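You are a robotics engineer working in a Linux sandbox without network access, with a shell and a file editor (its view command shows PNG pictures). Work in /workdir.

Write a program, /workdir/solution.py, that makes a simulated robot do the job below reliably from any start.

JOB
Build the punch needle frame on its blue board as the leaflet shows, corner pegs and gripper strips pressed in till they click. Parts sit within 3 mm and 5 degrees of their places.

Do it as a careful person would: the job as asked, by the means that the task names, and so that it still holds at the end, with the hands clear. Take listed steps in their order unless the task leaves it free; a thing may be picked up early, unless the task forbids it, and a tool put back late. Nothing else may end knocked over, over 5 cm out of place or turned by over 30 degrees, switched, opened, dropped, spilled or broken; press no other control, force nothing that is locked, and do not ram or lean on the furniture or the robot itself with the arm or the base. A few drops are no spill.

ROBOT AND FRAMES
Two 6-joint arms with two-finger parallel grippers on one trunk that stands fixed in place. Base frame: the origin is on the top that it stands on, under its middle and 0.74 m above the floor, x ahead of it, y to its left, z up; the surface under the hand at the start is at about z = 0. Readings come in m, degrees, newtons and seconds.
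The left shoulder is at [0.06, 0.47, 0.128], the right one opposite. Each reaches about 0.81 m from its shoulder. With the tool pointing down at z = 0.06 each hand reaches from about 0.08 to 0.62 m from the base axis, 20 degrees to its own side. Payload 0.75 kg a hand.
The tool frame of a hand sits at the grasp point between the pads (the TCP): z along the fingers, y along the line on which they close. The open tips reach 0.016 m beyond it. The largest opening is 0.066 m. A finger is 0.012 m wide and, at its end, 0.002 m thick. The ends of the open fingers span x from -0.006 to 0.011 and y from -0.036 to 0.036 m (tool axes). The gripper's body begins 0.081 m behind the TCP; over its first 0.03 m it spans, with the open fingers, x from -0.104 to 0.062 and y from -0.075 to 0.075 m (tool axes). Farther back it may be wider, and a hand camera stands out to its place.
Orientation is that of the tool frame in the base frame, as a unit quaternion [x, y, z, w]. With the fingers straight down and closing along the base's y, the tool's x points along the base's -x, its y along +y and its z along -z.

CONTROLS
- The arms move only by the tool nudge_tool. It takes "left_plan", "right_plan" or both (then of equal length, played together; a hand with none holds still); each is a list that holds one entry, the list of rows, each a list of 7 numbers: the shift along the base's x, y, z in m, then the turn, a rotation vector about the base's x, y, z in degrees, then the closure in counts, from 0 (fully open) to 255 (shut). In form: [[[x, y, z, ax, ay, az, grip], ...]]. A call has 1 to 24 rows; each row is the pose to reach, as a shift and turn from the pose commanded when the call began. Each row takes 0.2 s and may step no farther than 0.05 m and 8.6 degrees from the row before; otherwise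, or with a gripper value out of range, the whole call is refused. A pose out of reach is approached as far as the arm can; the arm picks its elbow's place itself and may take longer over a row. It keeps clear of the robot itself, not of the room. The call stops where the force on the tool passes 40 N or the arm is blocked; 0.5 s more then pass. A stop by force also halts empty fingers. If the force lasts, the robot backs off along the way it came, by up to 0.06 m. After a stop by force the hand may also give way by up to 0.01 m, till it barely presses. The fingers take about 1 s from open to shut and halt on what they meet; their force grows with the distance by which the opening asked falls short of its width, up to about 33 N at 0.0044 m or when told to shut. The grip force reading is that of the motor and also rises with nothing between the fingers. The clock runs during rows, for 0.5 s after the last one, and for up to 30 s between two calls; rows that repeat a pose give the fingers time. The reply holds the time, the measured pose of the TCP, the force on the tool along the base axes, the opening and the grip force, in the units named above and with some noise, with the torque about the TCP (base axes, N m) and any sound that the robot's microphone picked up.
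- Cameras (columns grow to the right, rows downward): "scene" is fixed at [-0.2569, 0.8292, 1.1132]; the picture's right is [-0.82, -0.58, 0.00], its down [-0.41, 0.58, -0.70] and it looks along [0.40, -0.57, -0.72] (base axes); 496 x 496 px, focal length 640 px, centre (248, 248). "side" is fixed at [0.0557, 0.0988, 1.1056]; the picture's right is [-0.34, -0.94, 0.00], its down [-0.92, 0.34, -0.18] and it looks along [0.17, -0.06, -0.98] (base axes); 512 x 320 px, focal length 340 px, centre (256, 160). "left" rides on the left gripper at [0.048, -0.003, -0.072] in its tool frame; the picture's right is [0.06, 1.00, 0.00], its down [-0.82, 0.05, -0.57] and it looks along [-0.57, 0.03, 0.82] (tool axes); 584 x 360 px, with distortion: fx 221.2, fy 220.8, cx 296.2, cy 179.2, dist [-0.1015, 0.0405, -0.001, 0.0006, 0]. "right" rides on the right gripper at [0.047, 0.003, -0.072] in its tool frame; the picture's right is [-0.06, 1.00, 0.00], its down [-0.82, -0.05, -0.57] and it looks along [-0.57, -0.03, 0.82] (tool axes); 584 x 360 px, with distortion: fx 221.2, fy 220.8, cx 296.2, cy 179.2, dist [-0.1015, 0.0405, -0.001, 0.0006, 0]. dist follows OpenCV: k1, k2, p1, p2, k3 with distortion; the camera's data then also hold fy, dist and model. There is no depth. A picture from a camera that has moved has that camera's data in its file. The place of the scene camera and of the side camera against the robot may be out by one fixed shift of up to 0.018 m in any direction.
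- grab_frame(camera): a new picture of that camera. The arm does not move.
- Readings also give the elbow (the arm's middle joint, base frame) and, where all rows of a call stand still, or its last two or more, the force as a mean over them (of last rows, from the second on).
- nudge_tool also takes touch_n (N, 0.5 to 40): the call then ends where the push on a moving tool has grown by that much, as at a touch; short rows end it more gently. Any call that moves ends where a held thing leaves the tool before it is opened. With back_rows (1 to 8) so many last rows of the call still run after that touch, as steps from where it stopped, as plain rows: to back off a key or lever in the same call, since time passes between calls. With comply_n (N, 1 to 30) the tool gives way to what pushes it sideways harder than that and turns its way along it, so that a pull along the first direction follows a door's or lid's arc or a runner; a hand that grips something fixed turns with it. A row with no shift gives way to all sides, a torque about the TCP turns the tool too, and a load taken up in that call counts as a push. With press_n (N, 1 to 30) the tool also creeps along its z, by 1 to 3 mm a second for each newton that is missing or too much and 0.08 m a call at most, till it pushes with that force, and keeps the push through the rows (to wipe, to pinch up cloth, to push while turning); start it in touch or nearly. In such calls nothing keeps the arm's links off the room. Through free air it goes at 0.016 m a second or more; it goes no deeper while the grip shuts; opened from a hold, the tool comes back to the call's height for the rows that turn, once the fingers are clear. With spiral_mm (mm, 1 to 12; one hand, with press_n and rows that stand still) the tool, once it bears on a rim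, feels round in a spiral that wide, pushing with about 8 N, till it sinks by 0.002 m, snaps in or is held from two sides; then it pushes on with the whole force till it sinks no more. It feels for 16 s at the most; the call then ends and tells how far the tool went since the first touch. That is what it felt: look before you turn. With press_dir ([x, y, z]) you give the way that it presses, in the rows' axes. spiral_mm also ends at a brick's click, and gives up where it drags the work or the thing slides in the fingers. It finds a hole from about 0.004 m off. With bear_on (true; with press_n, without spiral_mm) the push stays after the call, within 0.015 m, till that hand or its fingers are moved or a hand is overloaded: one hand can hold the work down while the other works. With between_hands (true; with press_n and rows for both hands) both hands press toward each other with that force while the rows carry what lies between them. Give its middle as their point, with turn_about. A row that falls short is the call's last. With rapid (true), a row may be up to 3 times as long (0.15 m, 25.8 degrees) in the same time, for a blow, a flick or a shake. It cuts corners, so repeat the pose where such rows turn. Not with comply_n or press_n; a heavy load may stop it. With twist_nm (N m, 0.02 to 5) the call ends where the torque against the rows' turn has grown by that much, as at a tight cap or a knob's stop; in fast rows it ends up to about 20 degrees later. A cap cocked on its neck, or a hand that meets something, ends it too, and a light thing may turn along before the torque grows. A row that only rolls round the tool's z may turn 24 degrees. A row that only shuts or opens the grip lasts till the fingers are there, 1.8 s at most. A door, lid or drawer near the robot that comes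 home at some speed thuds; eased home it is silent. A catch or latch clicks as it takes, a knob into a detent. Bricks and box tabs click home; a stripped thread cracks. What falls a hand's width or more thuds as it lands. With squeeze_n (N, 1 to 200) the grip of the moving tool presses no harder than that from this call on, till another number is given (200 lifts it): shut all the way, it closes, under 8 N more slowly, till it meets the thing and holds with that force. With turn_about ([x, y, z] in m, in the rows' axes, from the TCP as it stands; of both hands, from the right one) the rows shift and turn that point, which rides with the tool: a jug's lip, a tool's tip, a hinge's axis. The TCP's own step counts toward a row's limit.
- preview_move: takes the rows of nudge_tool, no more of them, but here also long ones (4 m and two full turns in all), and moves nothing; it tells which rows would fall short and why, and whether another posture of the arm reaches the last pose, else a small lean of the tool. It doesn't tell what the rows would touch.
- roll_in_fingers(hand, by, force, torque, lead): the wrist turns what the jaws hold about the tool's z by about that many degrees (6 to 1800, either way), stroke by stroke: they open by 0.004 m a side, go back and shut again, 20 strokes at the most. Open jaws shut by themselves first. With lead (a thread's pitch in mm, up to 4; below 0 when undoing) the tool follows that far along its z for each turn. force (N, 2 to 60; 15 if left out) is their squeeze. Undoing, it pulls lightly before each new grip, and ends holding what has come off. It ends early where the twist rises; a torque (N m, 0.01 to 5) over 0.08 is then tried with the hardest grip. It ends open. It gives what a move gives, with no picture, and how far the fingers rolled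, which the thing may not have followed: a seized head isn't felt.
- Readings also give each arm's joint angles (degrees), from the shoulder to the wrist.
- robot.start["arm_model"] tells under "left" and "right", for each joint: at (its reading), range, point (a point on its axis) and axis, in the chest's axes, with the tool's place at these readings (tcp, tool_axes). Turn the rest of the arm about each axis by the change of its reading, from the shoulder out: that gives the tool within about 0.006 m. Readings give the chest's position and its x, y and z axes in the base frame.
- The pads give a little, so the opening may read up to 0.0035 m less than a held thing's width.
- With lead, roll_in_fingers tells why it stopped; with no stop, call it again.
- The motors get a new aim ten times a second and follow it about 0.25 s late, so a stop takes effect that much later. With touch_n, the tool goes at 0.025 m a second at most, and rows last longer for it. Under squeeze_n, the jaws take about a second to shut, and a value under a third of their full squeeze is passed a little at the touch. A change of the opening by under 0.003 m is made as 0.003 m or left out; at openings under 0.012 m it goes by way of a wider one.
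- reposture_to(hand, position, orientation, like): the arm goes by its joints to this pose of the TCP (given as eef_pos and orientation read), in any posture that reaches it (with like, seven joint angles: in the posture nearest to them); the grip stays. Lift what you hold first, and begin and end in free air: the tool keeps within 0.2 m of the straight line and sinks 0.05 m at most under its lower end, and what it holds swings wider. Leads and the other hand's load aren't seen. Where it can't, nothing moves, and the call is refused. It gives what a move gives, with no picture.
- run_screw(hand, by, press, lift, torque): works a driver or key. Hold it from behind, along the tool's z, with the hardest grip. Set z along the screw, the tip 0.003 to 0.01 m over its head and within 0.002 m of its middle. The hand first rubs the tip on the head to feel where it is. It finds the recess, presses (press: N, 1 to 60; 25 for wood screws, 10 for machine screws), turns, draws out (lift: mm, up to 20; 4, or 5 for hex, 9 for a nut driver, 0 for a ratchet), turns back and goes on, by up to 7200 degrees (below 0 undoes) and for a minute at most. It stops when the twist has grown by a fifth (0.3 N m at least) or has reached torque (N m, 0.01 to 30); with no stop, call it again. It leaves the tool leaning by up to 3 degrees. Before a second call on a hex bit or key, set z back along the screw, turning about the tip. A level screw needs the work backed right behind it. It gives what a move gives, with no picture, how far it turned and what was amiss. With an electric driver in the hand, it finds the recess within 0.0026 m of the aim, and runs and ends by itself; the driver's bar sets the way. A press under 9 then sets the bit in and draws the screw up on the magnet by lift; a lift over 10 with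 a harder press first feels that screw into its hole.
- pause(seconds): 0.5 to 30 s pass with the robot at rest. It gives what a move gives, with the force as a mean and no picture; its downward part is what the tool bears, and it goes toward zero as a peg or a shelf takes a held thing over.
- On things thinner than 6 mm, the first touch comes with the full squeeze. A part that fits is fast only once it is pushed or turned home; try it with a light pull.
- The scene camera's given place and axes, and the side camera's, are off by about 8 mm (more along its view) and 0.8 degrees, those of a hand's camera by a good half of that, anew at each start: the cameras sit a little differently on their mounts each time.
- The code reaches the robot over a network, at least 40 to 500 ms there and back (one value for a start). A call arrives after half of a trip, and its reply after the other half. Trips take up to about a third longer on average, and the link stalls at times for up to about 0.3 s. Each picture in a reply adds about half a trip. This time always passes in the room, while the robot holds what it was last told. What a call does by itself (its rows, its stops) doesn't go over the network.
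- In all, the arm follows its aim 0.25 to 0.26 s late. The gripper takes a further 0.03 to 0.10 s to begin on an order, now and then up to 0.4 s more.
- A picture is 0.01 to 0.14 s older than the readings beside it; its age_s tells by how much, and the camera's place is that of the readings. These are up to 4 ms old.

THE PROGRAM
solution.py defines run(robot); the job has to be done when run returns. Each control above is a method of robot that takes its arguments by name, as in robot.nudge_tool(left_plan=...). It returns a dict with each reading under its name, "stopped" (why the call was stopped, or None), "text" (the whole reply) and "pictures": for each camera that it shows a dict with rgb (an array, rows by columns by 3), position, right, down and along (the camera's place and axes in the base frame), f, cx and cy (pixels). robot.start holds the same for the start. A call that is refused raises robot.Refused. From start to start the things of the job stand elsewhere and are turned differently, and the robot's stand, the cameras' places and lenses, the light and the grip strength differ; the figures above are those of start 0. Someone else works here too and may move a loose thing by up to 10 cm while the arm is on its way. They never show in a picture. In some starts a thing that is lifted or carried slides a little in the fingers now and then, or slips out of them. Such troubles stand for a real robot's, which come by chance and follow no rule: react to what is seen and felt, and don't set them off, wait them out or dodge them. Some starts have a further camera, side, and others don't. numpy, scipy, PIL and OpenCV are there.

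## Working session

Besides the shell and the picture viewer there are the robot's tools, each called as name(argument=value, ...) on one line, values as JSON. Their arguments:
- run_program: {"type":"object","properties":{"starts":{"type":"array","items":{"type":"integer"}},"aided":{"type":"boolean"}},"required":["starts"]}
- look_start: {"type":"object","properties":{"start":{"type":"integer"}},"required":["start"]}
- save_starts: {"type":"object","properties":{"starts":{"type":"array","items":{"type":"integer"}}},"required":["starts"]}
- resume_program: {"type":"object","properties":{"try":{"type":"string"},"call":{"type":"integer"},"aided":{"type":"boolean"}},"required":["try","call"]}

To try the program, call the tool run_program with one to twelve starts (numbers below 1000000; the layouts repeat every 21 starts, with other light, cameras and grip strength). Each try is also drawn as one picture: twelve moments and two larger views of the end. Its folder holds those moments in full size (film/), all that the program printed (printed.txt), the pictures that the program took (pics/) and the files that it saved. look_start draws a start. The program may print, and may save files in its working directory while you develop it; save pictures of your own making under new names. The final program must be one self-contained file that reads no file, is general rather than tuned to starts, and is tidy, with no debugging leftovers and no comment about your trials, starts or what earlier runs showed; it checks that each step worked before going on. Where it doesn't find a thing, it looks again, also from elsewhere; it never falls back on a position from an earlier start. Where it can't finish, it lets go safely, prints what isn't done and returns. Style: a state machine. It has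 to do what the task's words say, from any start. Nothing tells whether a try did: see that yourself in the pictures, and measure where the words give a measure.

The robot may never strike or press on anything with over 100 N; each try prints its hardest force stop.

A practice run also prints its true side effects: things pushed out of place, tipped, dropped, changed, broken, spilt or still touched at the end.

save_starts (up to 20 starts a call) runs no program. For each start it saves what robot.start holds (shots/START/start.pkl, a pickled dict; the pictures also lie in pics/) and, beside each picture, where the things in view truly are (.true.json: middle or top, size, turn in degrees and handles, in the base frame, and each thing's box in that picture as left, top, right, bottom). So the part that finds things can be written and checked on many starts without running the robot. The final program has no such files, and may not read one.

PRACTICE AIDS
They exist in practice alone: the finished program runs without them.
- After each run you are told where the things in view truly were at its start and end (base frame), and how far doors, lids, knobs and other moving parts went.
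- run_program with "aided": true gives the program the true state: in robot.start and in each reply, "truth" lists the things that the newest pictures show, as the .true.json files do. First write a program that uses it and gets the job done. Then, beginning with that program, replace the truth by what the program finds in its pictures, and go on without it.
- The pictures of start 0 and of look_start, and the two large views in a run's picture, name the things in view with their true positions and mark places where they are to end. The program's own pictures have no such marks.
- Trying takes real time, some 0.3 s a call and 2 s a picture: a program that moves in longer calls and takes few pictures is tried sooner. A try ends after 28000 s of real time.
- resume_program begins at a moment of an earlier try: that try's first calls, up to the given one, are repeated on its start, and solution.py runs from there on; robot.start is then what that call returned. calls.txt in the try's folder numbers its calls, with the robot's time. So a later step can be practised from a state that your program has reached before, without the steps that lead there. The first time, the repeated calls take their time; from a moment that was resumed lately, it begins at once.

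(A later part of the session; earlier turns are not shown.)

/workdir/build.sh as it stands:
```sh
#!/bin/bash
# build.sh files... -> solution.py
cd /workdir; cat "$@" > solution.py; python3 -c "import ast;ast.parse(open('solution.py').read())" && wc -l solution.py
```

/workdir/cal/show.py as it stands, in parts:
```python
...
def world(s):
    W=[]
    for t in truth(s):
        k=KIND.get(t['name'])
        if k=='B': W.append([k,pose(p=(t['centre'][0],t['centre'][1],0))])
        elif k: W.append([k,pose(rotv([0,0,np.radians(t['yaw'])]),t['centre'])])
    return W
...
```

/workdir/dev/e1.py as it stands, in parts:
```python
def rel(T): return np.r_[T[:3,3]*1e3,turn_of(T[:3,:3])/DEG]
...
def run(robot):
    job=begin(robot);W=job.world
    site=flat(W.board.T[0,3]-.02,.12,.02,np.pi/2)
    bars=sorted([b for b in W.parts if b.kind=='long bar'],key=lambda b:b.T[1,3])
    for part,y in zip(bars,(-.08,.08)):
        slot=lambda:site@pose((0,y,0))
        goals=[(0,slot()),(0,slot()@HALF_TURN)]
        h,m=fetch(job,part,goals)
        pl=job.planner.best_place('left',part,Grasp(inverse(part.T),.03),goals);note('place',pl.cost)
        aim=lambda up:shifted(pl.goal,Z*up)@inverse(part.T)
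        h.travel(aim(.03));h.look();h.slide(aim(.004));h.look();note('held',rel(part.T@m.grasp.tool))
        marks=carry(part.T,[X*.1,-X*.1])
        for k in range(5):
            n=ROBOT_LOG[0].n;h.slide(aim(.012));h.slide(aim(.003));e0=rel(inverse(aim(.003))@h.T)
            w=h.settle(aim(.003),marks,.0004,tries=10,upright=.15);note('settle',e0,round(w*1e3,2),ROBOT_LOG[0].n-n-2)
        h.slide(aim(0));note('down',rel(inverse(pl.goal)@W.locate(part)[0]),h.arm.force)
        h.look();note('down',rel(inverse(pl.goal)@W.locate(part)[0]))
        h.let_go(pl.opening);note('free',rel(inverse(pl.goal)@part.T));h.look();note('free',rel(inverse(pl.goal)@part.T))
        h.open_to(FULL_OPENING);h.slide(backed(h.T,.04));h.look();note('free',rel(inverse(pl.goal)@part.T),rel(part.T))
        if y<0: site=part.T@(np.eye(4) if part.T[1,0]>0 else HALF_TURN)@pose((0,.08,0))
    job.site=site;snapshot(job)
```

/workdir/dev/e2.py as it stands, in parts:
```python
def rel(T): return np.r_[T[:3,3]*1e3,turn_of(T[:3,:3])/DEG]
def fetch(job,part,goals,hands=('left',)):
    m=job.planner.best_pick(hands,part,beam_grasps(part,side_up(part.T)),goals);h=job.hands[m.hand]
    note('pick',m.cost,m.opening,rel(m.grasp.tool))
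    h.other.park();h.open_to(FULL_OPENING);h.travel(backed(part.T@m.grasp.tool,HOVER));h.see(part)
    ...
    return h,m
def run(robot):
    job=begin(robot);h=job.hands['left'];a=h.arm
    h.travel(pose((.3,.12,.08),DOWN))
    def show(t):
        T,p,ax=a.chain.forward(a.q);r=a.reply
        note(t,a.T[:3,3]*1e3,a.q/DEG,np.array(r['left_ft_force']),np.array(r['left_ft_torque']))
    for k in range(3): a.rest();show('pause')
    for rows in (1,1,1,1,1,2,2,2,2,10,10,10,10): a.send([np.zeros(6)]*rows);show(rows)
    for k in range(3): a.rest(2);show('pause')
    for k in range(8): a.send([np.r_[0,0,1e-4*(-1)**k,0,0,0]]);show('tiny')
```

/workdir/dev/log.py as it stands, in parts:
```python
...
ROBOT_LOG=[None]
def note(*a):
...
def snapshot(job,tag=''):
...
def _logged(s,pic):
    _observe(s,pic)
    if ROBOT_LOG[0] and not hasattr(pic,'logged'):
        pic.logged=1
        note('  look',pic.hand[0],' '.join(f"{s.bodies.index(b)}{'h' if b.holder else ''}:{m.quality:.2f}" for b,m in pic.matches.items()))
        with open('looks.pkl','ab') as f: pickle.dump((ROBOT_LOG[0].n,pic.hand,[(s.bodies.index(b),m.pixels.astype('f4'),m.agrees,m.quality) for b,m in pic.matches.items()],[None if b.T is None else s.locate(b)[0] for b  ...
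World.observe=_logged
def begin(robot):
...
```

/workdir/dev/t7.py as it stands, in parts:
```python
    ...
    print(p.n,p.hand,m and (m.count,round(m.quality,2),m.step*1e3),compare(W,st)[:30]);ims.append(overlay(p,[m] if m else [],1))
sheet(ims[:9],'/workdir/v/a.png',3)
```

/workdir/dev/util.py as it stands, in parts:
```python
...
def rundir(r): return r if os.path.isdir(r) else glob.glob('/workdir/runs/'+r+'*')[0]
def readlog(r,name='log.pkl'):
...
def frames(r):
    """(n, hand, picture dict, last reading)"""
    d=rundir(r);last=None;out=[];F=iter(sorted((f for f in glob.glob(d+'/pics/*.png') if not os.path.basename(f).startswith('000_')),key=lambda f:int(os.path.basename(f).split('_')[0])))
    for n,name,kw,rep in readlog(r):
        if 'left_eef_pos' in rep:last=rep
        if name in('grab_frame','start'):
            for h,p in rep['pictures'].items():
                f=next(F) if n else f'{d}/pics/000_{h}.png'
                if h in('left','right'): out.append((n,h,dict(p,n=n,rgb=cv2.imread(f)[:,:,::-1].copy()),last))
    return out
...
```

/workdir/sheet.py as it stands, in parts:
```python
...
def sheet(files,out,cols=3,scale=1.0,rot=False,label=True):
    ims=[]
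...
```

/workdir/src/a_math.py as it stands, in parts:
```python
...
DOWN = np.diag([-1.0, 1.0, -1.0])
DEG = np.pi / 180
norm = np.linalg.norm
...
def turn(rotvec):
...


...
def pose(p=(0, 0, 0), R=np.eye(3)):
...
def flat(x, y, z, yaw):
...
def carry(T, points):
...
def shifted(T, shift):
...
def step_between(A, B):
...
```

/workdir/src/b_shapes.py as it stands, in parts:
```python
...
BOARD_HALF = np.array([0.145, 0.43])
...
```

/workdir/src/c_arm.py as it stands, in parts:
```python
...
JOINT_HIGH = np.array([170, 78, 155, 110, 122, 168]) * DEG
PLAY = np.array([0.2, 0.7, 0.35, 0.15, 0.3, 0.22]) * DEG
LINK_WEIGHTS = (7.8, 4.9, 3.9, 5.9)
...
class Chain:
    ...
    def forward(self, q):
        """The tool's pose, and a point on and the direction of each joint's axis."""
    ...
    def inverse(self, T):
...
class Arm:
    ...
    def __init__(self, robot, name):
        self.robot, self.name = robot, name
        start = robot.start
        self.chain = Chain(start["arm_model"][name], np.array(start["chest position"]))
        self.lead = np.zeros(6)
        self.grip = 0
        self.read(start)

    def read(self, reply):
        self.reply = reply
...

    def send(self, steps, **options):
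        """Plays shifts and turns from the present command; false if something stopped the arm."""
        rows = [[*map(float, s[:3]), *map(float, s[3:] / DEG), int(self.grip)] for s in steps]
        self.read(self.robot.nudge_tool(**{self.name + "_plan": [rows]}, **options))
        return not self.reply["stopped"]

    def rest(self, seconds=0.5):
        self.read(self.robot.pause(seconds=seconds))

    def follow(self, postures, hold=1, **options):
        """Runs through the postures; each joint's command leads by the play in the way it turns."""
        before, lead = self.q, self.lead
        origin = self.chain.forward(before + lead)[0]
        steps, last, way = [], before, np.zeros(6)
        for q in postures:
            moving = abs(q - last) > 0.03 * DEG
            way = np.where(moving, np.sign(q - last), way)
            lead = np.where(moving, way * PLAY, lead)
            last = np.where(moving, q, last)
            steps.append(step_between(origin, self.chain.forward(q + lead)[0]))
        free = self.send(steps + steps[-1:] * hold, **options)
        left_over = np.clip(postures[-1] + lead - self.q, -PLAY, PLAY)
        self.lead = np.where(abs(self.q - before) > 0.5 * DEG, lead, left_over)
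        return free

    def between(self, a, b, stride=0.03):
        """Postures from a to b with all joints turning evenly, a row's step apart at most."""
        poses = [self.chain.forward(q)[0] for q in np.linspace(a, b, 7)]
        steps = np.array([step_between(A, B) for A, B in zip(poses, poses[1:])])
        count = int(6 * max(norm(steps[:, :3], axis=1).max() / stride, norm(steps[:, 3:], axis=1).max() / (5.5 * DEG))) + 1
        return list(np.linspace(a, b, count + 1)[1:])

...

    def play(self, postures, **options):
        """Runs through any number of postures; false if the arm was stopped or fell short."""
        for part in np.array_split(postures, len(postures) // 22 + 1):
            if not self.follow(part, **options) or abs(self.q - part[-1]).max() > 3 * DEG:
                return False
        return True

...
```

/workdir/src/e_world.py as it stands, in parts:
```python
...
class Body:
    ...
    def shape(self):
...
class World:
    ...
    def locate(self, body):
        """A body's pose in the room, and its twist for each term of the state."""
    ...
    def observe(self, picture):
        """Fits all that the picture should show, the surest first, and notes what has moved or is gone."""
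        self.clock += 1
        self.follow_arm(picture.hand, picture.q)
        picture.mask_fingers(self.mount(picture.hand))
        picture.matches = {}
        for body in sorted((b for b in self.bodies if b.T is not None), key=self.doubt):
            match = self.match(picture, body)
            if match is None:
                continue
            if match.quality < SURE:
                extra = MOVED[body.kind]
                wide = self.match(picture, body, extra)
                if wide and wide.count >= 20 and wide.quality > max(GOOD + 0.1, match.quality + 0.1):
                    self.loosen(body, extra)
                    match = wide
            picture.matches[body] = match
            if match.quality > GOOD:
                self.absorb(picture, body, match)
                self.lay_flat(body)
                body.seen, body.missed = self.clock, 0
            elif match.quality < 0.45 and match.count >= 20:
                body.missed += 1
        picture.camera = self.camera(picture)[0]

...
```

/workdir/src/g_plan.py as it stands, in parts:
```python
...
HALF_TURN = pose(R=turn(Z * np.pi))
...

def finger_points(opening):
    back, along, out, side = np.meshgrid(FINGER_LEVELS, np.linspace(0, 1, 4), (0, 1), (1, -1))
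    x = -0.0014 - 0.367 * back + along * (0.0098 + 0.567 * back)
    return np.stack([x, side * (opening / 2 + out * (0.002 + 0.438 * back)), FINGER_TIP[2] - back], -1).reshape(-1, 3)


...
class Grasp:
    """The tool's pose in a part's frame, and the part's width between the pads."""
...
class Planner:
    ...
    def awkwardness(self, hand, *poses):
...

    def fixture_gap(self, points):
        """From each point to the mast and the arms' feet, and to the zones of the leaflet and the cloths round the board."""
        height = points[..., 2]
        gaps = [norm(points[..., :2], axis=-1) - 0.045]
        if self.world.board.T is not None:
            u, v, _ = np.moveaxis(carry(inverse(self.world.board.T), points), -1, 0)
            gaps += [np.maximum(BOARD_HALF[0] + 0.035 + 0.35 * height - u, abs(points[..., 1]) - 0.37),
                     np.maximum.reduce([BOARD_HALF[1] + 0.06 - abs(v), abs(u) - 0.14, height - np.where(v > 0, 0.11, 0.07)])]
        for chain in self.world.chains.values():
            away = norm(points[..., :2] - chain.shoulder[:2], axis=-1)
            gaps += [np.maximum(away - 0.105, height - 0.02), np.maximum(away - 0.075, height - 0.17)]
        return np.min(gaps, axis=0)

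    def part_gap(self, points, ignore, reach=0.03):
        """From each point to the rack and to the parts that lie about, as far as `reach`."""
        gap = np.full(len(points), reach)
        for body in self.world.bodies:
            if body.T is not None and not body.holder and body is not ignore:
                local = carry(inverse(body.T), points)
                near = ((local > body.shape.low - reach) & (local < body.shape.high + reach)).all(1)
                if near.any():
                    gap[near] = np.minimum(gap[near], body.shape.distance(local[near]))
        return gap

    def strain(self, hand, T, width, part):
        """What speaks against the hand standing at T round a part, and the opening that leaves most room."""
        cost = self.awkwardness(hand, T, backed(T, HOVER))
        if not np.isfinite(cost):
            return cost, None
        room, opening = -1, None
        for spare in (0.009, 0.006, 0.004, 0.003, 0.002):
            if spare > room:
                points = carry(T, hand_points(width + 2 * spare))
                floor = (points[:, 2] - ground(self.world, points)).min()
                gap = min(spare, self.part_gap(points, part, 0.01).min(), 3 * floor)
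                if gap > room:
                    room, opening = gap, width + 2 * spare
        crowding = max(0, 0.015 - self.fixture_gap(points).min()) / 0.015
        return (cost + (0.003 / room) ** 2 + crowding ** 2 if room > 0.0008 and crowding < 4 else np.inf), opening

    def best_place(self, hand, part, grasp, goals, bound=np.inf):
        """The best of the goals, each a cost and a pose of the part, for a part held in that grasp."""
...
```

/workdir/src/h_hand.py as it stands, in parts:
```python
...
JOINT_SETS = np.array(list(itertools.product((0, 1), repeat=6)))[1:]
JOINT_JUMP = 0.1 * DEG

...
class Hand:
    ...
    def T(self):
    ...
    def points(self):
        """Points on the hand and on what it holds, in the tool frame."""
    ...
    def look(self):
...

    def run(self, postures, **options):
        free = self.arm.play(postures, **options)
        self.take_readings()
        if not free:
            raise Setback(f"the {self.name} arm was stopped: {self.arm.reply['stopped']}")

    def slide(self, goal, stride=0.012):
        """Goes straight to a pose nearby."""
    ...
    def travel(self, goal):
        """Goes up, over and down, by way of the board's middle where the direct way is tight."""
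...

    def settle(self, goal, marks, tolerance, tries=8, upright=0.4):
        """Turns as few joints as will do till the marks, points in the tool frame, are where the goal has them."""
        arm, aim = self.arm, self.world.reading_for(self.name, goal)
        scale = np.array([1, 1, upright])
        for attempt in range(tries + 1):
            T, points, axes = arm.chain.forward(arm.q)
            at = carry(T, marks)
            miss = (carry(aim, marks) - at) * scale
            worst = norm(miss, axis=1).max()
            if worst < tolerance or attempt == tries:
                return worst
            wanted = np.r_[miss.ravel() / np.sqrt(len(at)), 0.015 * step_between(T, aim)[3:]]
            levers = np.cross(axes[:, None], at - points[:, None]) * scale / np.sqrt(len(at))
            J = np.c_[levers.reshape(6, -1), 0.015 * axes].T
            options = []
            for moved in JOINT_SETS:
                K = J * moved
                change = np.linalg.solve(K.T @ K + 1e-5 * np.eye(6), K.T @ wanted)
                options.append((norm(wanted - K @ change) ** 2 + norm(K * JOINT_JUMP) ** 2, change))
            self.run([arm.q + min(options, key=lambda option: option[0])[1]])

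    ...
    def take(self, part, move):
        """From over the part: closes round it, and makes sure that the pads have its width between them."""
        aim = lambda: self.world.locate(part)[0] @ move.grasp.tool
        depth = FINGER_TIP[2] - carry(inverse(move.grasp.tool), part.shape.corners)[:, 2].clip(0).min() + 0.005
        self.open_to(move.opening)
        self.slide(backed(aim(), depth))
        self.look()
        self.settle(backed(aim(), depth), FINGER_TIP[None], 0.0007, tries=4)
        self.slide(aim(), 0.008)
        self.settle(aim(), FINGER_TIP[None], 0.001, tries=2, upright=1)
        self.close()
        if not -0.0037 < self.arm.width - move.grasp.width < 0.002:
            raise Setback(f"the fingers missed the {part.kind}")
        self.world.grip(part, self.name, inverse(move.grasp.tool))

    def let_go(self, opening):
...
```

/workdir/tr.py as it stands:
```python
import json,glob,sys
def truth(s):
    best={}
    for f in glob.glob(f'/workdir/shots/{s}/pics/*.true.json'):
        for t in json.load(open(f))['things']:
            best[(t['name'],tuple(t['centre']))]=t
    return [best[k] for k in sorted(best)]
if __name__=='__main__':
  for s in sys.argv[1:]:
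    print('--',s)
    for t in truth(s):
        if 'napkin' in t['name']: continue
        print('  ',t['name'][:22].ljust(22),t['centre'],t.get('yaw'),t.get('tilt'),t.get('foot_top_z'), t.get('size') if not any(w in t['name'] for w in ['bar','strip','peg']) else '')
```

```bash
cd /workdir/dev; export OMP_NUM_THREADS=1; python3 - <<'E'
s=open('/workdir/dev/e1.py').read()
open('/workdir/dev/e2.py','w').write(s[:s.index('def run(')]+'''def run(robot):
    job=begin(robot);h=job.hands['left'];a=h.arm;R=ROBOT_LOG[0]
    h.travel(pose((.3,.12,.06),DOWN));a.rest(30);a.rest(20)
    q0=a.q;c=q0.copy();b=np.array([.2,.9,.4,.3,.4,.3])*DEG
    for k in (.5,-.5,1,-1,1.5,-1.5,2,-2,0):
        c2=a.q+k*b;a.send([step_between(a.chain.forward(c)[0],a.chain.forward(c2)[0])]);c=c2
        o=[(c-a.q)/DEG]
        for t in (1,2,4): a.rest(t);o.append((c-a.q)/DEG)
        note(k,*o)
    def prev(T):
        r=R.preview_move(left_plan=[[[*map(float,step_between(a.T,T)[:3]),*map(float,step_between(a.T,T)[3:]/DEG),0]]]);return r
    r=prev(pose((.2,.39,.02),DOWN));note({k:v for k,v in r.items() if k!='text'});note(r['text'])
    r=prev(pose((.3,.3,.02),DOWN));note({k:v for k,v in r.items() if k!='text'});note(r['text'])
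''')
E
cd ..; ./build.sh src/*.py dev/log.py dev/e2.py
```

```text
1570 solution.py
```

resume_program(try="runs/009_start30", call=51)

```text
start 30: the program ran to its end; ended at 241 s after 41 calls; force stops 0; side effects: none; picture: runs/012_start30/film.png
truly, at the start (base frame, m): long frame bar middle [0.195, 0.379, 0.02], turned -100.0 degrees; short frame bar middle [0.307, 0.385, 0.02], turned -90.0 degrees; short frame bar middle [0.382, 0.385, 0.02], turned -90.0 degrees; long gripper strip middle [0.177, -0.134, 0.015], turned -141.0 degrees; long gripper strip middle [0.275, -0.14, 0.015], turned -90.0 degrees; short gripper strip middle [0.096, 0.024, 0.007], turned 117.0 degrees; short gripper strip middle [0.416, -0.123, 0.015], turned -51.0 degrees; corner peg middle [0.215, -0.225, 0.017], turned 97.0 degrees; corner peg middle [0.146, -0.29, 0.009], turned -49.0 degrees; corner peg middle [0.317, -0.225, 0.017], turned -120.0 degrees; corner peg middle [0.435, -0.257, 0.017], turned -135.0 degrees; long frame bar middle [0.401, 0.094, 0.02], turned 100.0 degrees; frame kit board middle [0.317, 0.105, 0.016], turned -90.0 degrees; frame leaflet middle [0.611, 0.11, 0.133], turned -97.0 degrees; cream napkin middle [0.327, -0.442, 0.022], its own corners [[0.408, -0.372, 0.001], [0.369, -0.493, 0.001], [0.342, -0.557, 0.001], [0.297, -0.387, 0.045]], 24% lying open
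truly, at the end (base frame, m): long frame bar middle [0.195, 0.379, 0.02], turned -100.0 degrees; short frame bar middle [0.307, 0.385, 0.02], turned -90.0 degrees; short frame bar middle [0.382, 0.385, 0.02], turned -90.0 degrees; long gripper strip middle [0.177, -0.134, 0.015], turned -141.0 degrees; long gripper strip middle [0.275, -0.14, 0.015], turned -90.0 degrees; short gripper strip middle [0.096, 0.024, 0.007], turned 117.0 degrees; short gripper strip middle [0.416, -0.123, 0.015], turned -51.0 degrees; corner peg middle [0.215, -0.225, 0.017], turned 97.0 degrees; corner peg middle [0.146, -0.29, 0.009], turned -49.0 degrees; corner peg middle [0.317, -0.225, 0.017], turned -120.0 degrees; corner peg middle [0.435, -0.257, 0.017], turned -135.0 degrees; long frame bar middle [0.401, 0.094, 0.02], turned 100.0 degrees; frame kit board middle [0.317, 0.105, 0.016], turned -90.0 degrees; cream napkin middle [0.327, -0.442, 0.022], its own corners [[0.408, -0.372, 0.001], [0.369, -0.493, 0.001], [0.342, -0.557, 0.001], [0.297, -0.387, 0.045]], 24% lying open; frame leaflet middle [0.611, 0.11, 0.133], turned -97.0 degrees
```

```bash
cd /workdir; cat runs/012*/notes.txt; cd dev; python3 -c "
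from util import *
print([r['pictures']['left']['right'].tolist()+r['pictures']['left']['position'].tolist() for n,name,kw,r in readlog('010') if n==152])"
```

```text
51 resumed /workdir/runs/009_start30/snap/51.pkl [np.float64(0.0003), np.float64(0.0002)]
58 0.5 [-0.02  0.49  0.12  0.14  0.25  0.04] [-0.05  0.43  0.05  0.17  0.22 -0.  ] [-0.02  0.44 -0.05 -0.18  0.23  0.18] [-0.09  0.37 -0.11  0.03  0.24  0.14]
62 -0.5 [-0.07 -0.52 -0.13 -0.17 -0.06  0.24] [-0.1  -0.51 -0.11 -0.11  0.02  0.18] [-0.04 -0.48 -0.11 -0.21  0.05  0.29] [-0.05 -0.39 -0.15 -0.14  0.09  0.25]
66 1 [-0.17  0.69  0.34  0.28  0.28  0.06] [-0.18  0.66  0.28  0.21  0.26  0.09] [-0.22  0.59  0.22  0.24  0.24  0.03] [-0.27  0.5   0.15  0.2   0.16 -0.11]
70 -1 [-0.12 -0.91 -0.08 -0.29 -0.31 -0.12] [-0.23 -0.99  0.17 -0.11 -0.43 -0.2 ] [-0.23 -0.9   0.27 -0.14 -0.47 -0.19] [-0.23 -0.86  0.32 -0.18 -0.4  -0.07]
74 1.5 [-0.05  0.67  0.48  0.24  0.15  0.09] [-0.19  0.48  0.51  0.2   0.06  0.09] [-0.23  0.42  0.5   0.23 -0.02  0.03] [-0.24  0.28  0.53  0.2  -0.17  0.03]
78 -1.5 [-0.25 -1.32 -0.05 -0.15 -0.39 -0.2 ] [-0.22 -1.3   0.1  -0.11 -0.32 -0.19] [-0.28 -1.21  0.14 -0.08 -0.19 -0.15] [-0.31 -1.08  0.21 -0.04 -0.12 -0.2 ]
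82 2 [ 0.13  0.33  0.58 -0.08  0.4   0.45] [ 0.13  0.27  0.46 -0.12  0.32  0.47] [ 0.05  0.2   0.38 -0.09  0.31  0.5 ] [ 0.01  0.17  0.3  -0.06  0.27  0.45]
86 -2 [-0.39 -1.72 -0.71  0.01  0.04 -0.38] [-0.41 -1.68 -0.51  0.15 -0.   -0.47] [-0.41 -1.6  -0.4   0.18  0.07 -0.5 ] [-0.35 -1.47 -0.29  0.05  0.04 -0.38]
90 0 [ 0.03  0.05  0.02 -0.14  0.16 -0.02] [ 0.03  0.03  0.   -0.15  0.19 -0.01] [ 0.02  0.02 -0.03 -0.15  0.23 -0.02] [ 0.01 -0.01 -0.04 -0.15  0.27 -0.02]
91 {'stopped': None, 'every row is in reach': '', 'pictures': {}}
91 every row is in reach
92 {'stopped': None, 'every row is in reach': '', 'pictures': {}}
92 every row is in reach
[[-0.9857, 0.1679, 0.0143, 0.1922, 0.339, 0.1284]]
```

```bash
cd /workdir/dev; export OMP_NUM_THREADS=1; python3 - <<'E'
s=open('/workdir/dev/e1.py').read()
open('/workdir/dev/e2.py','w').write(s[:s.index('def run(')]+'''def run(robot):
    job=begin(robot);h=job.hands['left'];a=h.arm;R=ROBOT_LOG[0]
    def ok(T):
        s=step_between(a.T,T);r=R.preview_move(left_plan=[[[*map(float,s[:3]),*map(float,s[3:]/DEG),0]]]);return 'every row is in reach' in r,r['text']
    h.travel(pose((.3,.3,.08),DOWN))
    for name,c,d,z in (('base',(.06,.47),(.5,-.866),.02),('base',(.06,.47),(.5,-.866),.07),('mast',(0,0),(.5,.866),.02)):
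        o=[]
        for yaw in (0,45,90,135,180,-135,-90,-45):
            Rr=turn(Z*(np.arctan2(d[1],d[0])+yaw*DEG))@DOWN
            h.travel(pose((.25,.25,.1),Rr)) if job.planner.awkwardness('left',pose((.25,.25,.1),Rr))<9 else 0
            lo,hi=.04,.26;t=''
            for k in range(6):
                r=(lo+hi)/2;g,tx=ok(pose((c[0]+r*d[0],c[1]+r*d[1],z),Rr))
                if g: hi=r
                else: lo=r;t=tx
            o.append((yaw,round(hi,3),'body' in t))
        note(name,z,o,t)
''')
E
cd ..; ./build.sh src/*.py dev/log.py dev/e2.py
```

```text
1574 solution.py
```

resume_program(try="runs/009_start30", call=51)

```text
start 30: the program ran to its end; ended at 233 s after 174 calls; force stops 0; side effects: none; picture: runs/013_start30/film.png
truly, at the start (base frame, m): long frame bar middle [0.195, 0.379, 0.02], turned -100.0 degrees; short frame bar middle [0.307, 0.385, 0.02], turned -90.0 degrees; short frame bar middle [0.382, 0.385, 0.02], turned -90.0 degrees; long gripper strip middle [0.177, -0.134, 0.015], turned -141.0 degrees; long gripper strip middle [0.275, -0.14, 0.015], turned -90.0 degrees; short gripper strip middle [0.096, 0.024, 0.007], turned 117.0 degrees; short gripper strip middle [0.416, -0.123, 0.015], turned -51.0 degrees; corner peg middle [0.215, -0.225, 0.017], turned 97.0 degrees; corner peg middle [0.146, -0.29, 0.009], turned -49.0 degrees; corner peg middle [0.317, -0.225, 0.017], turned -120.0 degrees; corner peg middle [0.435, -0.257, 0.017], turned -135.0 degrees; long frame bar middle [0.401, 0.094, 0.02], turned 100.0 degrees; frame kit board middle [0.317, 0.105, 0.016], turned -90.0 degrees; frame leaflet middle [0.611, 0.11, 0.133], turned -97.0 degrees; cream napkin middle [0.327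, -0.442, 0.022], its own corners [[0.408, -0.372, 0.001], [0.369, -0.493, 0.001], [0.342, -0.557, 0.001], [0.297, -0.387, 0.045]], 24% lying open
truly, at the end (base frame, m): long frame bar middle [0.195, 0.379, 0.02], turned -100.0 degrees; short frame bar middle [0.307, 0.385, 0.02], turned -90.0 degrees; short frame bar middle [0.382, 0.385, 0.02], turned -90.0 degrees; long gripper strip middle [0.177, -0.134, 0.015], turned -141.0 degrees; long gripper strip middle [0.275, -0.14, 0.015], turned -90.0 degrees; short gripper strip middle [0.096, 0.024, 0.007], turned 117.0 degrees; short gripper strip middle [0.416, -0.123, 0.015], turned -51.0 degrees; corner peg middle [0.215, -0.225, 0.017], turned 97.0 degrees; corner peg middle [0.146, -0.29, 0.009], turned -49.0 degrees; corner peg middle [0.317, -0.225, 0.017], turned -120.0 degrees; corner peg middle [0.435, -0.257, 0.017], turned -135.0 degrees; long frame bar middle [0.401, 0.094, 0.02], turned 100.0 degrees; cream napkin middle [0.327, -0.442, 0.022], its own corners [[0.408, -0.372, 0.001], [0.369, -0.493, 0.001], [0.342, -0.557, 0.001], [0.297, -0.387, 0.045]], 24% lying open; frame kit board middle [0.317, 0.105, 0.016], turned -90.0 degrees; frame leaflet middle [0.611, 0.11, 0.133], turned -97.0 degrees; yellow t-shirt middle [0.286, 0.68, 0.032], its own corners (two of the hem, then the upper outer ends) [[0.29, 0.601, 0.001], [0.282, 0.673, 0.001], [0.384, 0.729, 0.001], [0.209, 0.625, 0.001]], the middle of its top edge [0.308, 0.764, 0.005], 20% lying open
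```

```bash
cd /workdir; cat runs/013*/notes.txt
```

```text
51 resumed /workdir/runs/009_start30/snap/51.pkl [np.float64(0.0003), np.float64(0.0002)]
109 base 0.02 [(0, 0.136, True), (45, 0.174, True), (90, 0.174, True), (135, 0.157, True), (180, 0.26, False), (-135, 0.171, True), (-90, 0.174, True), (-45, 0.16, True)] left hand would fall short: row 1 (row 1: the arm would meet the robot's body; short by 0.009 m and 0.0 degrees; no clear posture reaches the last pose from here; it does with the tool turned by [4.0, 15.0, 0.0] degrees about the base axes)
166 base 0.07 [(0, 0.119, True), (45, 0.153, True), (90, 0.153, True), (135, 0.136, True), (180, 0.26, False), (-135, 0.15, True), (-90, 0.157, True), (-45, 0.14, True)] left hand would fall short: row 1 (row 1: the arm would meet the robot's body; short by 0.004 m and 0.0 degrees; no clear posture reaches the last pose from here; it does with the tool turned by [4.0, 15.0, 0.0] degrees about the base axes)
225 mast 0.02 [(0, 0.088, True), (45, 0.26, False), (90, 0.105, True), (135, 0.098, True), (180, 0.129, True), (-135, 0.098, True), (-90, 0.109, True), (-45, 0.095, True)] left hand would fall short: row 1 (row 1: the arm would meet the robot's body; short by 0.006 m and 0.0 degrees; no clear posture reaches the last pose from here; it does with the tool turned by [-14.0, -4.0, 0.0] degrees about the base axes)
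```

```bash
cd /workdir; export OMP_NUM_THREADS=1; python3 - <<'E'
p='src/c_arm.py';s=open(p).read()
s=s.replace("PLAY = np.array([0.2, 0.7, 0.35, 0.15, 0.3, 0.22]) * DEG","PLAY = np.array([0.2, 0.85, 0.35, 0.15, 0.25, 0.22]) * DEG")
s=s.replace('''        self.lead = np.zeros(6)
        self.grip = 0
        self.read(start)
''','''        self.grip = 0
        self.read(start)
        self.command, self.way, self.play = self.q, np.zeros(6), PLAY
''')
i=s.index('    def send(self, steps');j=s.index('    def between(self')
s=s[:i]+'''    def send(self, steps, **options):
        """Plays shifts and turns from the present command; false if the arm was stopped or fell short."""
        rows = [[*map(float, s[:3]), *map(float, s[3:] / DEG), int(self.grip)] for s in steps]
        self.read(self.robot.nudge_tool(**{self.name + "_plan": [rows]}, **options))
        return not self.reply["stopped"] and "out of reach" not in self.reply["text"]

    def rest(self, seconds=0.5):
        self.read(self.robot.pause(seconds=seconds))

    def follow(self, postures, hold=1, **options):
        """Runs through the postures. Each joint's command leads by its play, which is learnt where it turns back."""
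        before, origin = self.q, self.chain.forward(self.command)[0]
        steps, last, way, command = [], before, self.way, self.command
        for q in postures:
            moving = abs(q - last) > 0.03 * DEG
            way = np.where(moving, np.sign(q - last), way)
            command = np.where(moving, q + way * self.play, command)
            last = np.where(moving, q, last)
            steps.append(step_between(origin, self.chain.forward(command)[0]))
        free = self.send(steps + steps[-1:] * hold, **options)
        went = np.clip(way * (self.q - before) / DEG, 0, 1) if free else np.ones(6)
        short = way * (last - self.q)
        if free:
            turned_back = (way * self.way < 0) & (abs(last - before) > 0.8 * DEG) & (abs(last - before).max() < 20 * DEG)
            self.play = np.clip(self.play + 0.15 * turned_back * np.clip(short, -PLAY, PLAY), PLAY / 2, 2 * PLAY)
        lead = (1 - went) * np.clip(command - self.q, -2 * self.play, 2 * self.play) + went * way * self.play
        self.command, self.way = self.q + lead, way
        return free

'''+s[j:]
s=s.replace('''    def play(self, postures, **options):''','''    def run(self, postures, **options):''').replace('''            if not self.follow(part, **options) or abs(self.q - part[-1]).max() > 3 * DEG:''','''            if not self.follow(part, **options) or abs(self.q - part[-1]).max() > 4 * DEG:''')
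open(p,'w').write(s)
p='src/h_hand.py';s=open(p).read()
s=s.replace("self.arm.play(postures","self.arm.run(postures").replace("JOINT_JUMP = 0.1 * DEG","JOINT_JUMP = np.array([0.08, 0.08, 0.1, 0.2, 0.25, 0.2]) * DEG")
s=s.replace("tries=8, upright=0.4):","tries=8, scale=np.diag([1, 1, 0.4])):").replace("        scale = np.array([1, 1, upright])\n","").replace("(carry(aim, marks) - at) * scale","(carry(aim, marks) - at) @ scale").replace("at - points[:, None]) * scale","at - points[:, None]) @ scale").replace("tries=2, upright=1)","tries=2, scale=np.eye(3))")
open(p,'w').write(s)
p='src/g_plan.py';s=open(p).read()
i=s.index('PALM =');j=s.index('\n\n\ndef finger_points')
s=s[:i]+'''PALM = np.array([*itertools.product((-0.035, 0.03), (-0.075, 0.075), (-0.081, -0.111)),
                 *itertools.product((-0.104, -0.05, 0.062), (-0.03, 0.03), (-0.081, -0.111, -0.16)),
                 *itertools.product((0.035, 0.065), (-0.022, 0.022), (-0.066,))])'''+s[j:]
i=s.index('    def fixture_gap');j=s.index('    def part_gap')
s=s[:i]+'''    def robot_gap(self, points):
        """From each point to the mast and the arms' feet."""
        height, gaps = points[..., 2], [norm(points[..., :2], axis=-1) - np.where(points[..., 2] < 0.07, 0.045, 0.033)]
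        for chain in self.world.chains.values():
            away = norm(points[..., :2] - chain.shoulder[:2], axis=-1)
            gaps.append(away - np.interp(height, (0.02, 0.03, 0.08, 0.1, 0.14, 0.2), (0.105, 0.08, 0.08, 0.095, 0.095, 0.07)))
        return np.min(gaps, axis=0)

    def scenery_gap(self, points):
        """From each point to the zones of the leaflet behind the board and of the cloths beyond its ends."""
        if self.world.board.T is None:
            return np.ones(points.shape[:-1])
        u, v, height = np.moveaxis(carry(inverse(self.world.board.T), points), -1, 0)
        leaflet = np.maximum(BOARD_HALF[0] + 0.035 + 0.35 * height - u, abs(points[..., 1]) - 0.37)
        cloths = np.maximum.reduce([BOARD_HALF[1] + 0.05 - abs(v), abs(u) - 0.12, height - np.where(v > 0, 0.1, 0.06)])
        return np.minimum(leaflet, cloths)

    def fixture_gap(self, points):
        return np.minimum(self.robot_gap(points), self.scenery_gap(points))

'''+s[j:]
s=s.replace('''        crowding = max(0, 0.015 - self.fixture_gap(points).min()) / 0.015
        return (cost + (0.003 / room) ** 2 + crowding ** 2 if room > 0.0008 and crowding < 4 else np.inf), opening''','''        to_robot, to_scenery = self.robot_gap(points).min(), self.scenery_gap(points).min()
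        if room < 0.0008 or to_robot < -0.01 or to_scenery < -0.05:
            return np.inf, None
        return cost + (0.003 / room) ** 2 + (max(0, 0.015 - to_robot) / 0.007) ** 2 + (max(0, 0.015 - to_scenery) / 0.015) ** 2, opening''')
open(p,'w').write(s)
s=open('dev/e1.py').read()
i=s.index("        for k in range(5):");j=s.index("        h.slide(aim(0))")
s=s[:i]+'''        for k in range(3):
            n=ROBOT_LOG[0].n;h.slide(aim(.015));h.slide(aim(.002));e0=rel(inverse(aim(.002))@h.T)
            w=h.settle(aim(.002),marks,.0004,tries=10,scale=np.diag([1,.4,.15]));note('settle',e0,round(w*1e3,2),ROBOT_LOG[0].n-n-2,h.arm.play/DEG)
'''+s[j:]
s=s.replace("    job=begin(robot);W=job.world\n","    job=begin(robot);W=job.world\n    for h in job.hands.values(): h.arm.command,h.arm.way,h.arm.play=h.arm.q,np.zeros(6),PLAY\n")
open('dev/e1.py','w').write(s)
E
./build.sh src/*.py dev/log.py dev/e1.py
```

```text
1592 solution.py
```

resume_program(try="runs/009_start30", call=51)

```text
start 30: the program ran to its end; ended at 236 s after 114 calls; force stops 0; side effects: none; picture: runs/014_start30/film.png
truly, at the start (base frame, m): long frame bar middle [0.195, 0.379, 0.02], turned -100.0 degrees; short frame bar middle [0.307, 0.385, 0.02], turned -90.0 degrees; short frame bar middle [0.382, 0.385, 0.02], turned -90.0 degrees; long gripper strip middle [0.177, -0.134, 0.015], turned -141.0 degrees; long gripper strip middle [0.275, -0.14, 0.015], turned -90.0 degrees; short gripper strip middle [0.096, 0.024, 0.007], turned 117.0 degrees; short gripper strip middle [0.416, -0.123, 0.015], turned -51.0 degrees; corner peg middle [0.215, -0.225, 0.017], turned 97.0 degrees; corner peg middle [0.146, -0.29, 0.009], turned -49.0 degrees; corner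 peg middle [0.317, -0.225, 0.017], turned -120.0 degrees; corner peg middle [0.435, -0.257, 0.017], turned -135.0 degrees; long frame bar middle [0.401, 0.094, 0.02], turned 100.0 degrees; frame kit board middle [0.317, 0.105, 0.016], turned -90.0 degrees; frame leaflet middle [0.611, 0.11, 0.133], turned -97.0 degrees; cream napkin middle [0.327, -0.442, 0.022], its own corners [[0.408, -0.372, 0.001], [0.369, -0.493, 0.001], [0.342, -0.557, 0.001], [0.297, -0.387, 0.045]], 24% lying open
truly, at the end (base frame, m): long frame bar middle [0.215, 0.121, 0.02], turned -90.0 degrees; short frame bar middle [0.307, 0.385, 0.02], turned -90.0 degrees; short frame bar middle [0.382, 0.385, 0.02], turned -90.0 degrees; long gripper strip middle [0.177, -0.134, 0.015], turned -141.0 degrees; long gripper strip middle [0.275, -0.14, 0.015], turned -90.0 degrees; short gripper strip middle [0.096, 0.024, 0.007], turned 117.0 degrees; short gripper strip middle [0.416, -0.123, 0.015], turned -51.0 degrees; corner peg middle [0.216, -0.226, 0.017], turned 7.0 degrees; corner peg middle [0.146, -0.29, 0.009], turned -49.0 degrees; corner peg middle [0.319, -0.224, 0.017], turned -30.0 degrees; corner peg middle [0.437, -0.257, 0.017], turned -45.0 degrees; long frame bar middle [0.376, 0.121, 0.02], turned 90.0 degrees; cream napkin middle [0.327, -0.442, 0.022], its own corners [[0.408, -0.372, 0.001], [0.369, -0.493, 0.001], [0.342, -0.557, 0.001], [0.297, -0.387, 0.045]], 24% lying open; frame kit board middle [0.317, 0.105, 0.016], turned -90.0 degrees; frame leaflet middle [0.611, 0.11, 0.133], turned -97.0 degrees
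```

```bash
cd /workdir; cat runs/014*/notes.txt; ls runs/014*/snap
```

```text
51 resumed /workdir/runs/009_start30/snap/51.pkl [np.float64(0.0003), np.float64(0.0002)]
51 pick 0.22222222222222227 0.048 [  3.5   0.   12.5   0.  180.    0. ]
55   look l 0:1.00 2:0.98 3:0.76 4:0.97 1:0.82
59   look l 0:1.00 2:0.98 3:0.65 4:0.90 1:0.25
66 held 0.0295 28.6 [ 1.03  0.   -3.17  0.    0.67  0.  ]
69   look l 0:1.00 2h:0.99 3:0.83 1:0.63 4:0.96
69 held [ 1.49  0.   -2.74 -0.25  0.72 -0.25]
69 place 0.11111111111111113
72   look l 2h:0.99 0:1.00 3:0.58 4:0.58
75   look l 2h:0.99 0:1.00 3:0.34 4:0.44
75 held [ 1.84  0.   -2.78 -0.21  0.67 -0.26]
87 settle [-1.26  1.77 -1.63 -0.21 -0.16  0.13] 0.7 10 [0.2  0.89 0.46 0.13 0.36 0.2 ]
99 settle [-1.13  1.09  1.21 -0.04 -0.01 -0.07] 1.83 10 [0.2  0.89 0.35 0.13 0.28 0.2 ]
104 settle [ 2.06 -0.17 -2.7   0.42  0.31 -0.29] 0.29 3 [0.2  0.89 0.38 0.13 0.28 0.2 ]
105 down [-0.19  0.82  2.31 -0.04  0.24 -0.02] [ 0.2 -0.5  0.6]
107   look l 2h:0.97 0:1.00 3:0.35 4:0.29
107 down [ 1.5   0.61  2.11 -0.17 -0.   -0.04]
109 free [ 1.5   0.61  2.11 -0.17 -0.   -0.04]
111   look l 0:1.00 3:0.80 1:0.73 4:0.95 2:0.98
111 free [ 0.96  0.55  0.05 -0.   -0.   -0.03]
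115   look l 0:1.00 2:0.94 3:0.86 1:0.81 4:0.96
115 free [ 0.97  0.53  0.05 -0.   -0.01 -0.05] [384.15 120.97  20.05   0.    -0.01  89.95]
115 pick 1.222222222222222 0.048 [-43.5   0.   12.5 180.   -0.    0. ]
119   look l 0:1.00 6:0.96 5:0.96 8:0.97 3:0.93 1:0.97
123   look l 0:0.92 8:0.98 3:0.79 1:0.96
129 held 0.0295 27.9 [1.95 0.   3.35 0.   0.7  0.  ]
132   look l 0:1.00 5:1.00 8:0.97 1h:0.92 3:0.75 4:0.77
132 held [ 1.57 -0.01  2.99 -0.37  0.41 -0.31]
132 place 0.11111111111111113
135   look l 1h:0.96 0:1.00 6:0.99 5:1.00 8:0.83 2:0.95 9:0.84 12:0.96 10:0.91
138   look l 1h:0.96 0:1.00 6:0.91 5:1.00 8:0.68 9:0.79 10:0.83
138 held [ 1.68 -0.09  2.84 -0.47  0.44 -0.31]
143 settle [-1.19  2.25 -0.08 -0.52  0.11  0.22] 0.26 3 [0.17 0.97 0.35 0.15 0.23 0.2 ]
149 settle [-0.04  0.63  0.03 -0.29 -0.14  0.1 ] 0.4 4 [0.17 0.97 0.32 0.15 0.18 0.2 ]
154 settle [ 0.15 -1.53 -4.43  0.2  -0.48 -0.14] 0.34 3 [0.17 1.08 0.29 0.15 0.16 0.2 ]
155 down [-0.95 -0.04  1.66 -0.2   0.38  0.18] [ 0.2 -1.7  2.3]
157   look l 1h:0.97 0:0.94 6:0.97 5:1.00 9:0.88
157 down [-0.3   0.95  1.22 -0.11  0.18  0.12]
159 free [-0.3   0.95  1.22 -0.11  0.18  0.12]
161   look l 0:0.89 6:0.97 5:0.98 8:1.00 9:0.84 2:0.87 12:0.95 10:1.00 1:1.00
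161 free [-0.29  1.08  0.03  0.    0.04  0.13]
165   look l 0:0.96 6:0.97 5:0.97 8:1.00 9:0.81 1:0.99 2:0.94 11:0.41 12:0.94 10:0.96
165 free [-0.26  1.07  0.03 -0.    0.05  0.13] [223.07 120.84  20.07  -0.04   0.03  90.08]
165.pkl
```

```bash
cd /workdir/dev; export OMP_NUM_THREADS=1; cat > lk.py <<'E'
"""lk.py run n n n [-s scale] [-c x0,y0,x1,y1] [-r raw] : overlays"""
from util import *
A=sys.argv[2:];sc=1.5;crop=None;raw='-r' in A;A=[a for a in A if a!='-r']
if '-s' in A: i=A.index('-s');sc=float(A[i+1]);A=A[:i]+A[i+2:]
if '-c' in A: i=A.index('-c');crop=list(map(int,A[i+1].split(',')));A=A[:i]+A[i+2:]
d=rundir(sys.argv[1]);K={l[0]:l for l in readlog(d,'looks.pkl')}
F=sorted((f for f in glob.glob(d+'/pics/*.png') if not os.path.basename(f).startswith('000_')),key=lambda f:int(os.path.basename(f).split('_')[0]))
G=[n for n,name,kw,r in readlog(d) if name=='grab_frame'];F=dict(zip(G,F[len(F)-len(G):]));ims=[]
for n in map(int,A):
    n=min(F,key=lambda k:abs(k-n));im=cv2.resize(cv2.imread(F[n]),None,fx=sc,fy=sc,interpolation=cv2.INTER_CUBIC)
    for b,px,ag,q in (K[n][2] if n in K and not raw else []):
        for u,a in zip(px,ag): cv2.circle(im,tuple(((u+.5)*sc).astype(int)),1,(0,255,0) if a else (0,0,255),-1)
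        cv2.putText(im,f'{b}:{q:.2f}',tuple((px.mean(0)*sc).astype(int)),0,.45,(255,255,0),1)
    if crop: im=im[int(crop[1]*sc):int(crop[3]*sc),int(crop[0]*sc):int(crop[2]*sc)].copy()
    cv2.putText(im,str(n),(5,20),0,.7,(0,255,255),2);ims.append(im)
sheet(ims,'/workdir/v/a.png',max(1,min(len(ims),1800//ims[0].shape[1])))
E
python3 lk.py 014 59 107 138 165
```

```text
(no output)
```

View /workdir/v/a.png

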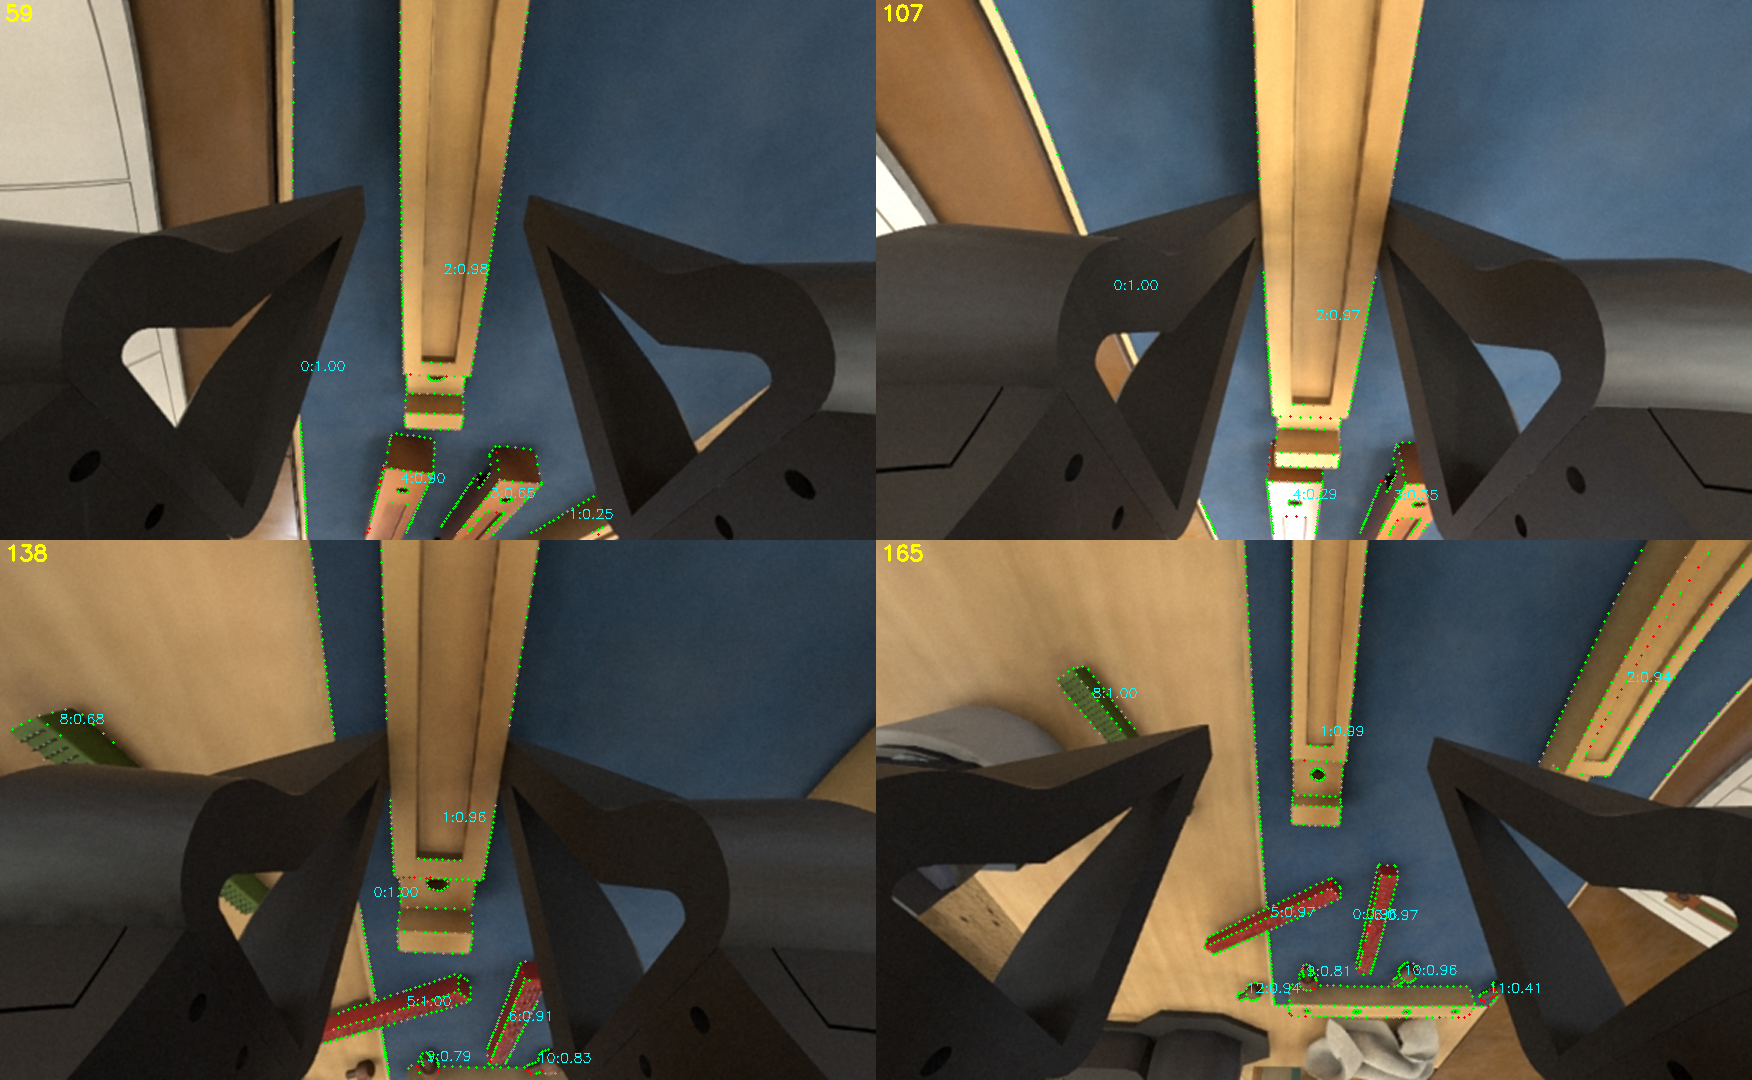

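```bash
cd /workdir; export OMP_NUM_THREADS=1; sed -i 's/elif match.quality < 0.45 and match.count >= 20:/elif match.quality < 0.45 and match.edges < 0.7 and match.count >= 20:/' src/e_world.py; python3 - <<'E'
s=open('/workdir/dev/e1.py').read()
open('/workdir/dev/e2.py','w').write(s[:s.index('def run(')]+'''def crossing(W,site,x):
    P=[]
    for b in W.parts[:2]:
        c=carry(b.T,[X*.1,-X*.1]);P.append(c[np.argmin(abs(carry(inverse(site),c)[:,0]-x))])
    d=P[1]-P[0];return flat(*(P[0]+P[1])[:2]/2,.02,np.arctan2(d[1],d[0])),norm(d)
def run(robot):
    job=begin(robot);W=job.world;site=job.site
    for part,x in zip(W.parts[2:4],(.1,-.1)):
        slot=lambda:crossing(W,site,x)[0]
        goals=[(0,slot()),(0,slot()@HALF_TURN)]
        h,m=fetch(job,part,goals)
        pl=job.planner.best_place('left',part,Grasp(inverse(part.T),.03),goals);F=inverse(slot())@pl.goal;note('place',pl.cost)
        aim=lambda up:shifted(slot()@F,Z*up)@inverse(part.T)
        err=lambda:rel(inverse(slot()@F)@W.locate(part)[0])
        h.travel(aim(.06));h.look();h.slide(aim(.027));h.look();note('held',rel(part.T@m.grasp.tool),'gap',crossing(W,site,x)[1]*1e3)
        marks=carry(part.T,[X*.08,-X*.08])
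        w=h.settle(aim(.027),marks,.0005,tries=8,scale=np.diag([1,1,.15]));note('settle',w*1e3,err())
        for up in (.021,.015,.009,.003,-.002):
            try: h.slide(aim(up),.003)
            except Setback as e: note(e)
            note('down',up,err(),h.arm.force)
        h.look();note('seen',err());snapshot(job)
        h.let_go(pl.opening);h.look();note('free',err(),'gap',crossing(W,site,x)[1]*1e3)
    snapshot(job)
''')
E
./build.sh src/*.py dev/log.py dev/e2.py; echo /workdir/runs/014_start30/snap/165.pkl > resume.txt; tail -1 runs/014*/calls.txt
```

```text
1594 solution.py
165 235.8 s grab_frame
```

resume_program(try="runs/014_start30", call=165)

```text
start 30: the program ran to its end; ended at 348 s after 82 calls; force stops 0; side effects: none; picture: runs/015_start30/film.png
truly, at the start (base frame, m): long frame bar middle [0.195, 0.379, 0.02], turned -100.0 degrees; short frame bar middle [0.307, 0.385, 0.02], turned -90.0 degrees; short frame bar middle [0.382, 0.385, 0.02], turned -90.0 degrees; long gripper strip middle [0.177, -0.134, 0.015], turned -141.0 degrees; long gripper strip middle [0.275, -0.14, 0.015], turned -90.0 degrees; short gripper strip middle [0.096, 0.024, 0.007], turned 117.0 degrees; short gripper strip middle [0.416, -0.123, 0.015], turned -51.0 degrees; corner peg middle [0.215, -0.225, 0.017], turned 97.0 degrees; corner peg middle [0.146, -0.29, 0.009], turned -49.0 degrees; corner peg middle [0.317, -0.225, 0.017], turned -120.0 degrees; corner peg middle [0.435, -0.257, 0.017], turned -135.0 degrees; long frame bar middle [0.401, 0.094, 0.02], turned 100.0 degrees; frame kit board middle [0.317, 0.105, 0.016], turned -90.0 degrees; frame leaflet middle [0.611, 0.11, 0.133], turned -97.0 degrees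; cream napkin middle [0.327, -0.442, 0.022], its own corners [[0.408, -0.372, 0.001], [0.369, -0.493, 0.001], [0.342, -0.557, 0.001], [0.297, -0.387, 0.045]], 24% lying open
truly, at the end (base frame, m): long frame bar middle [0.217, 0.122, 0.02], turned -90.0 degrees; short frame bar middle [0.297, 0.221, 0.02], turned -180.0 degrees; short frame bar middle [0.296, 0.021, 0.02], turned 180.0 degrees; long gripper strip middle [0.177, -0.134, 0.015], turned -141.0 degrees; long gripper strip middle [0.275, -0.14, 0.015], turned -90.0 degrees; short gripper strip middle [0.096, 0.024, 0.007], turned 117.0 degrees; short gripper strip middle [0.416, -0.123, 0.015], turned -51.0 degrees; corner peg middle [0.217, -0.228, 0.017], turned 7.0 degrees; corner peg middle [0.146, -0.29, 0.009], turned -49.0 degrees; corner peg middle [0.438, -0.255, 0.017], turned -45.0 degrees; long frame bar middle [0.377, 0.122, 0.02], turned 90.0 degrees; frame kit board middle [0.317, 0.105, 0.016], turned -90.0 degrees; cream napkin middle [0.327, -0.442, 0.022], its own corners [[0.408, -0.372, 0.001], [0.369, -0.493, 0.001], [0.342, -0.557, 0.001], [0.297, -0.387, 0.045]], 24% lying open; frame leaflet middle [0.611, 0.11, 0.133], turned -97.0 degrees
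```

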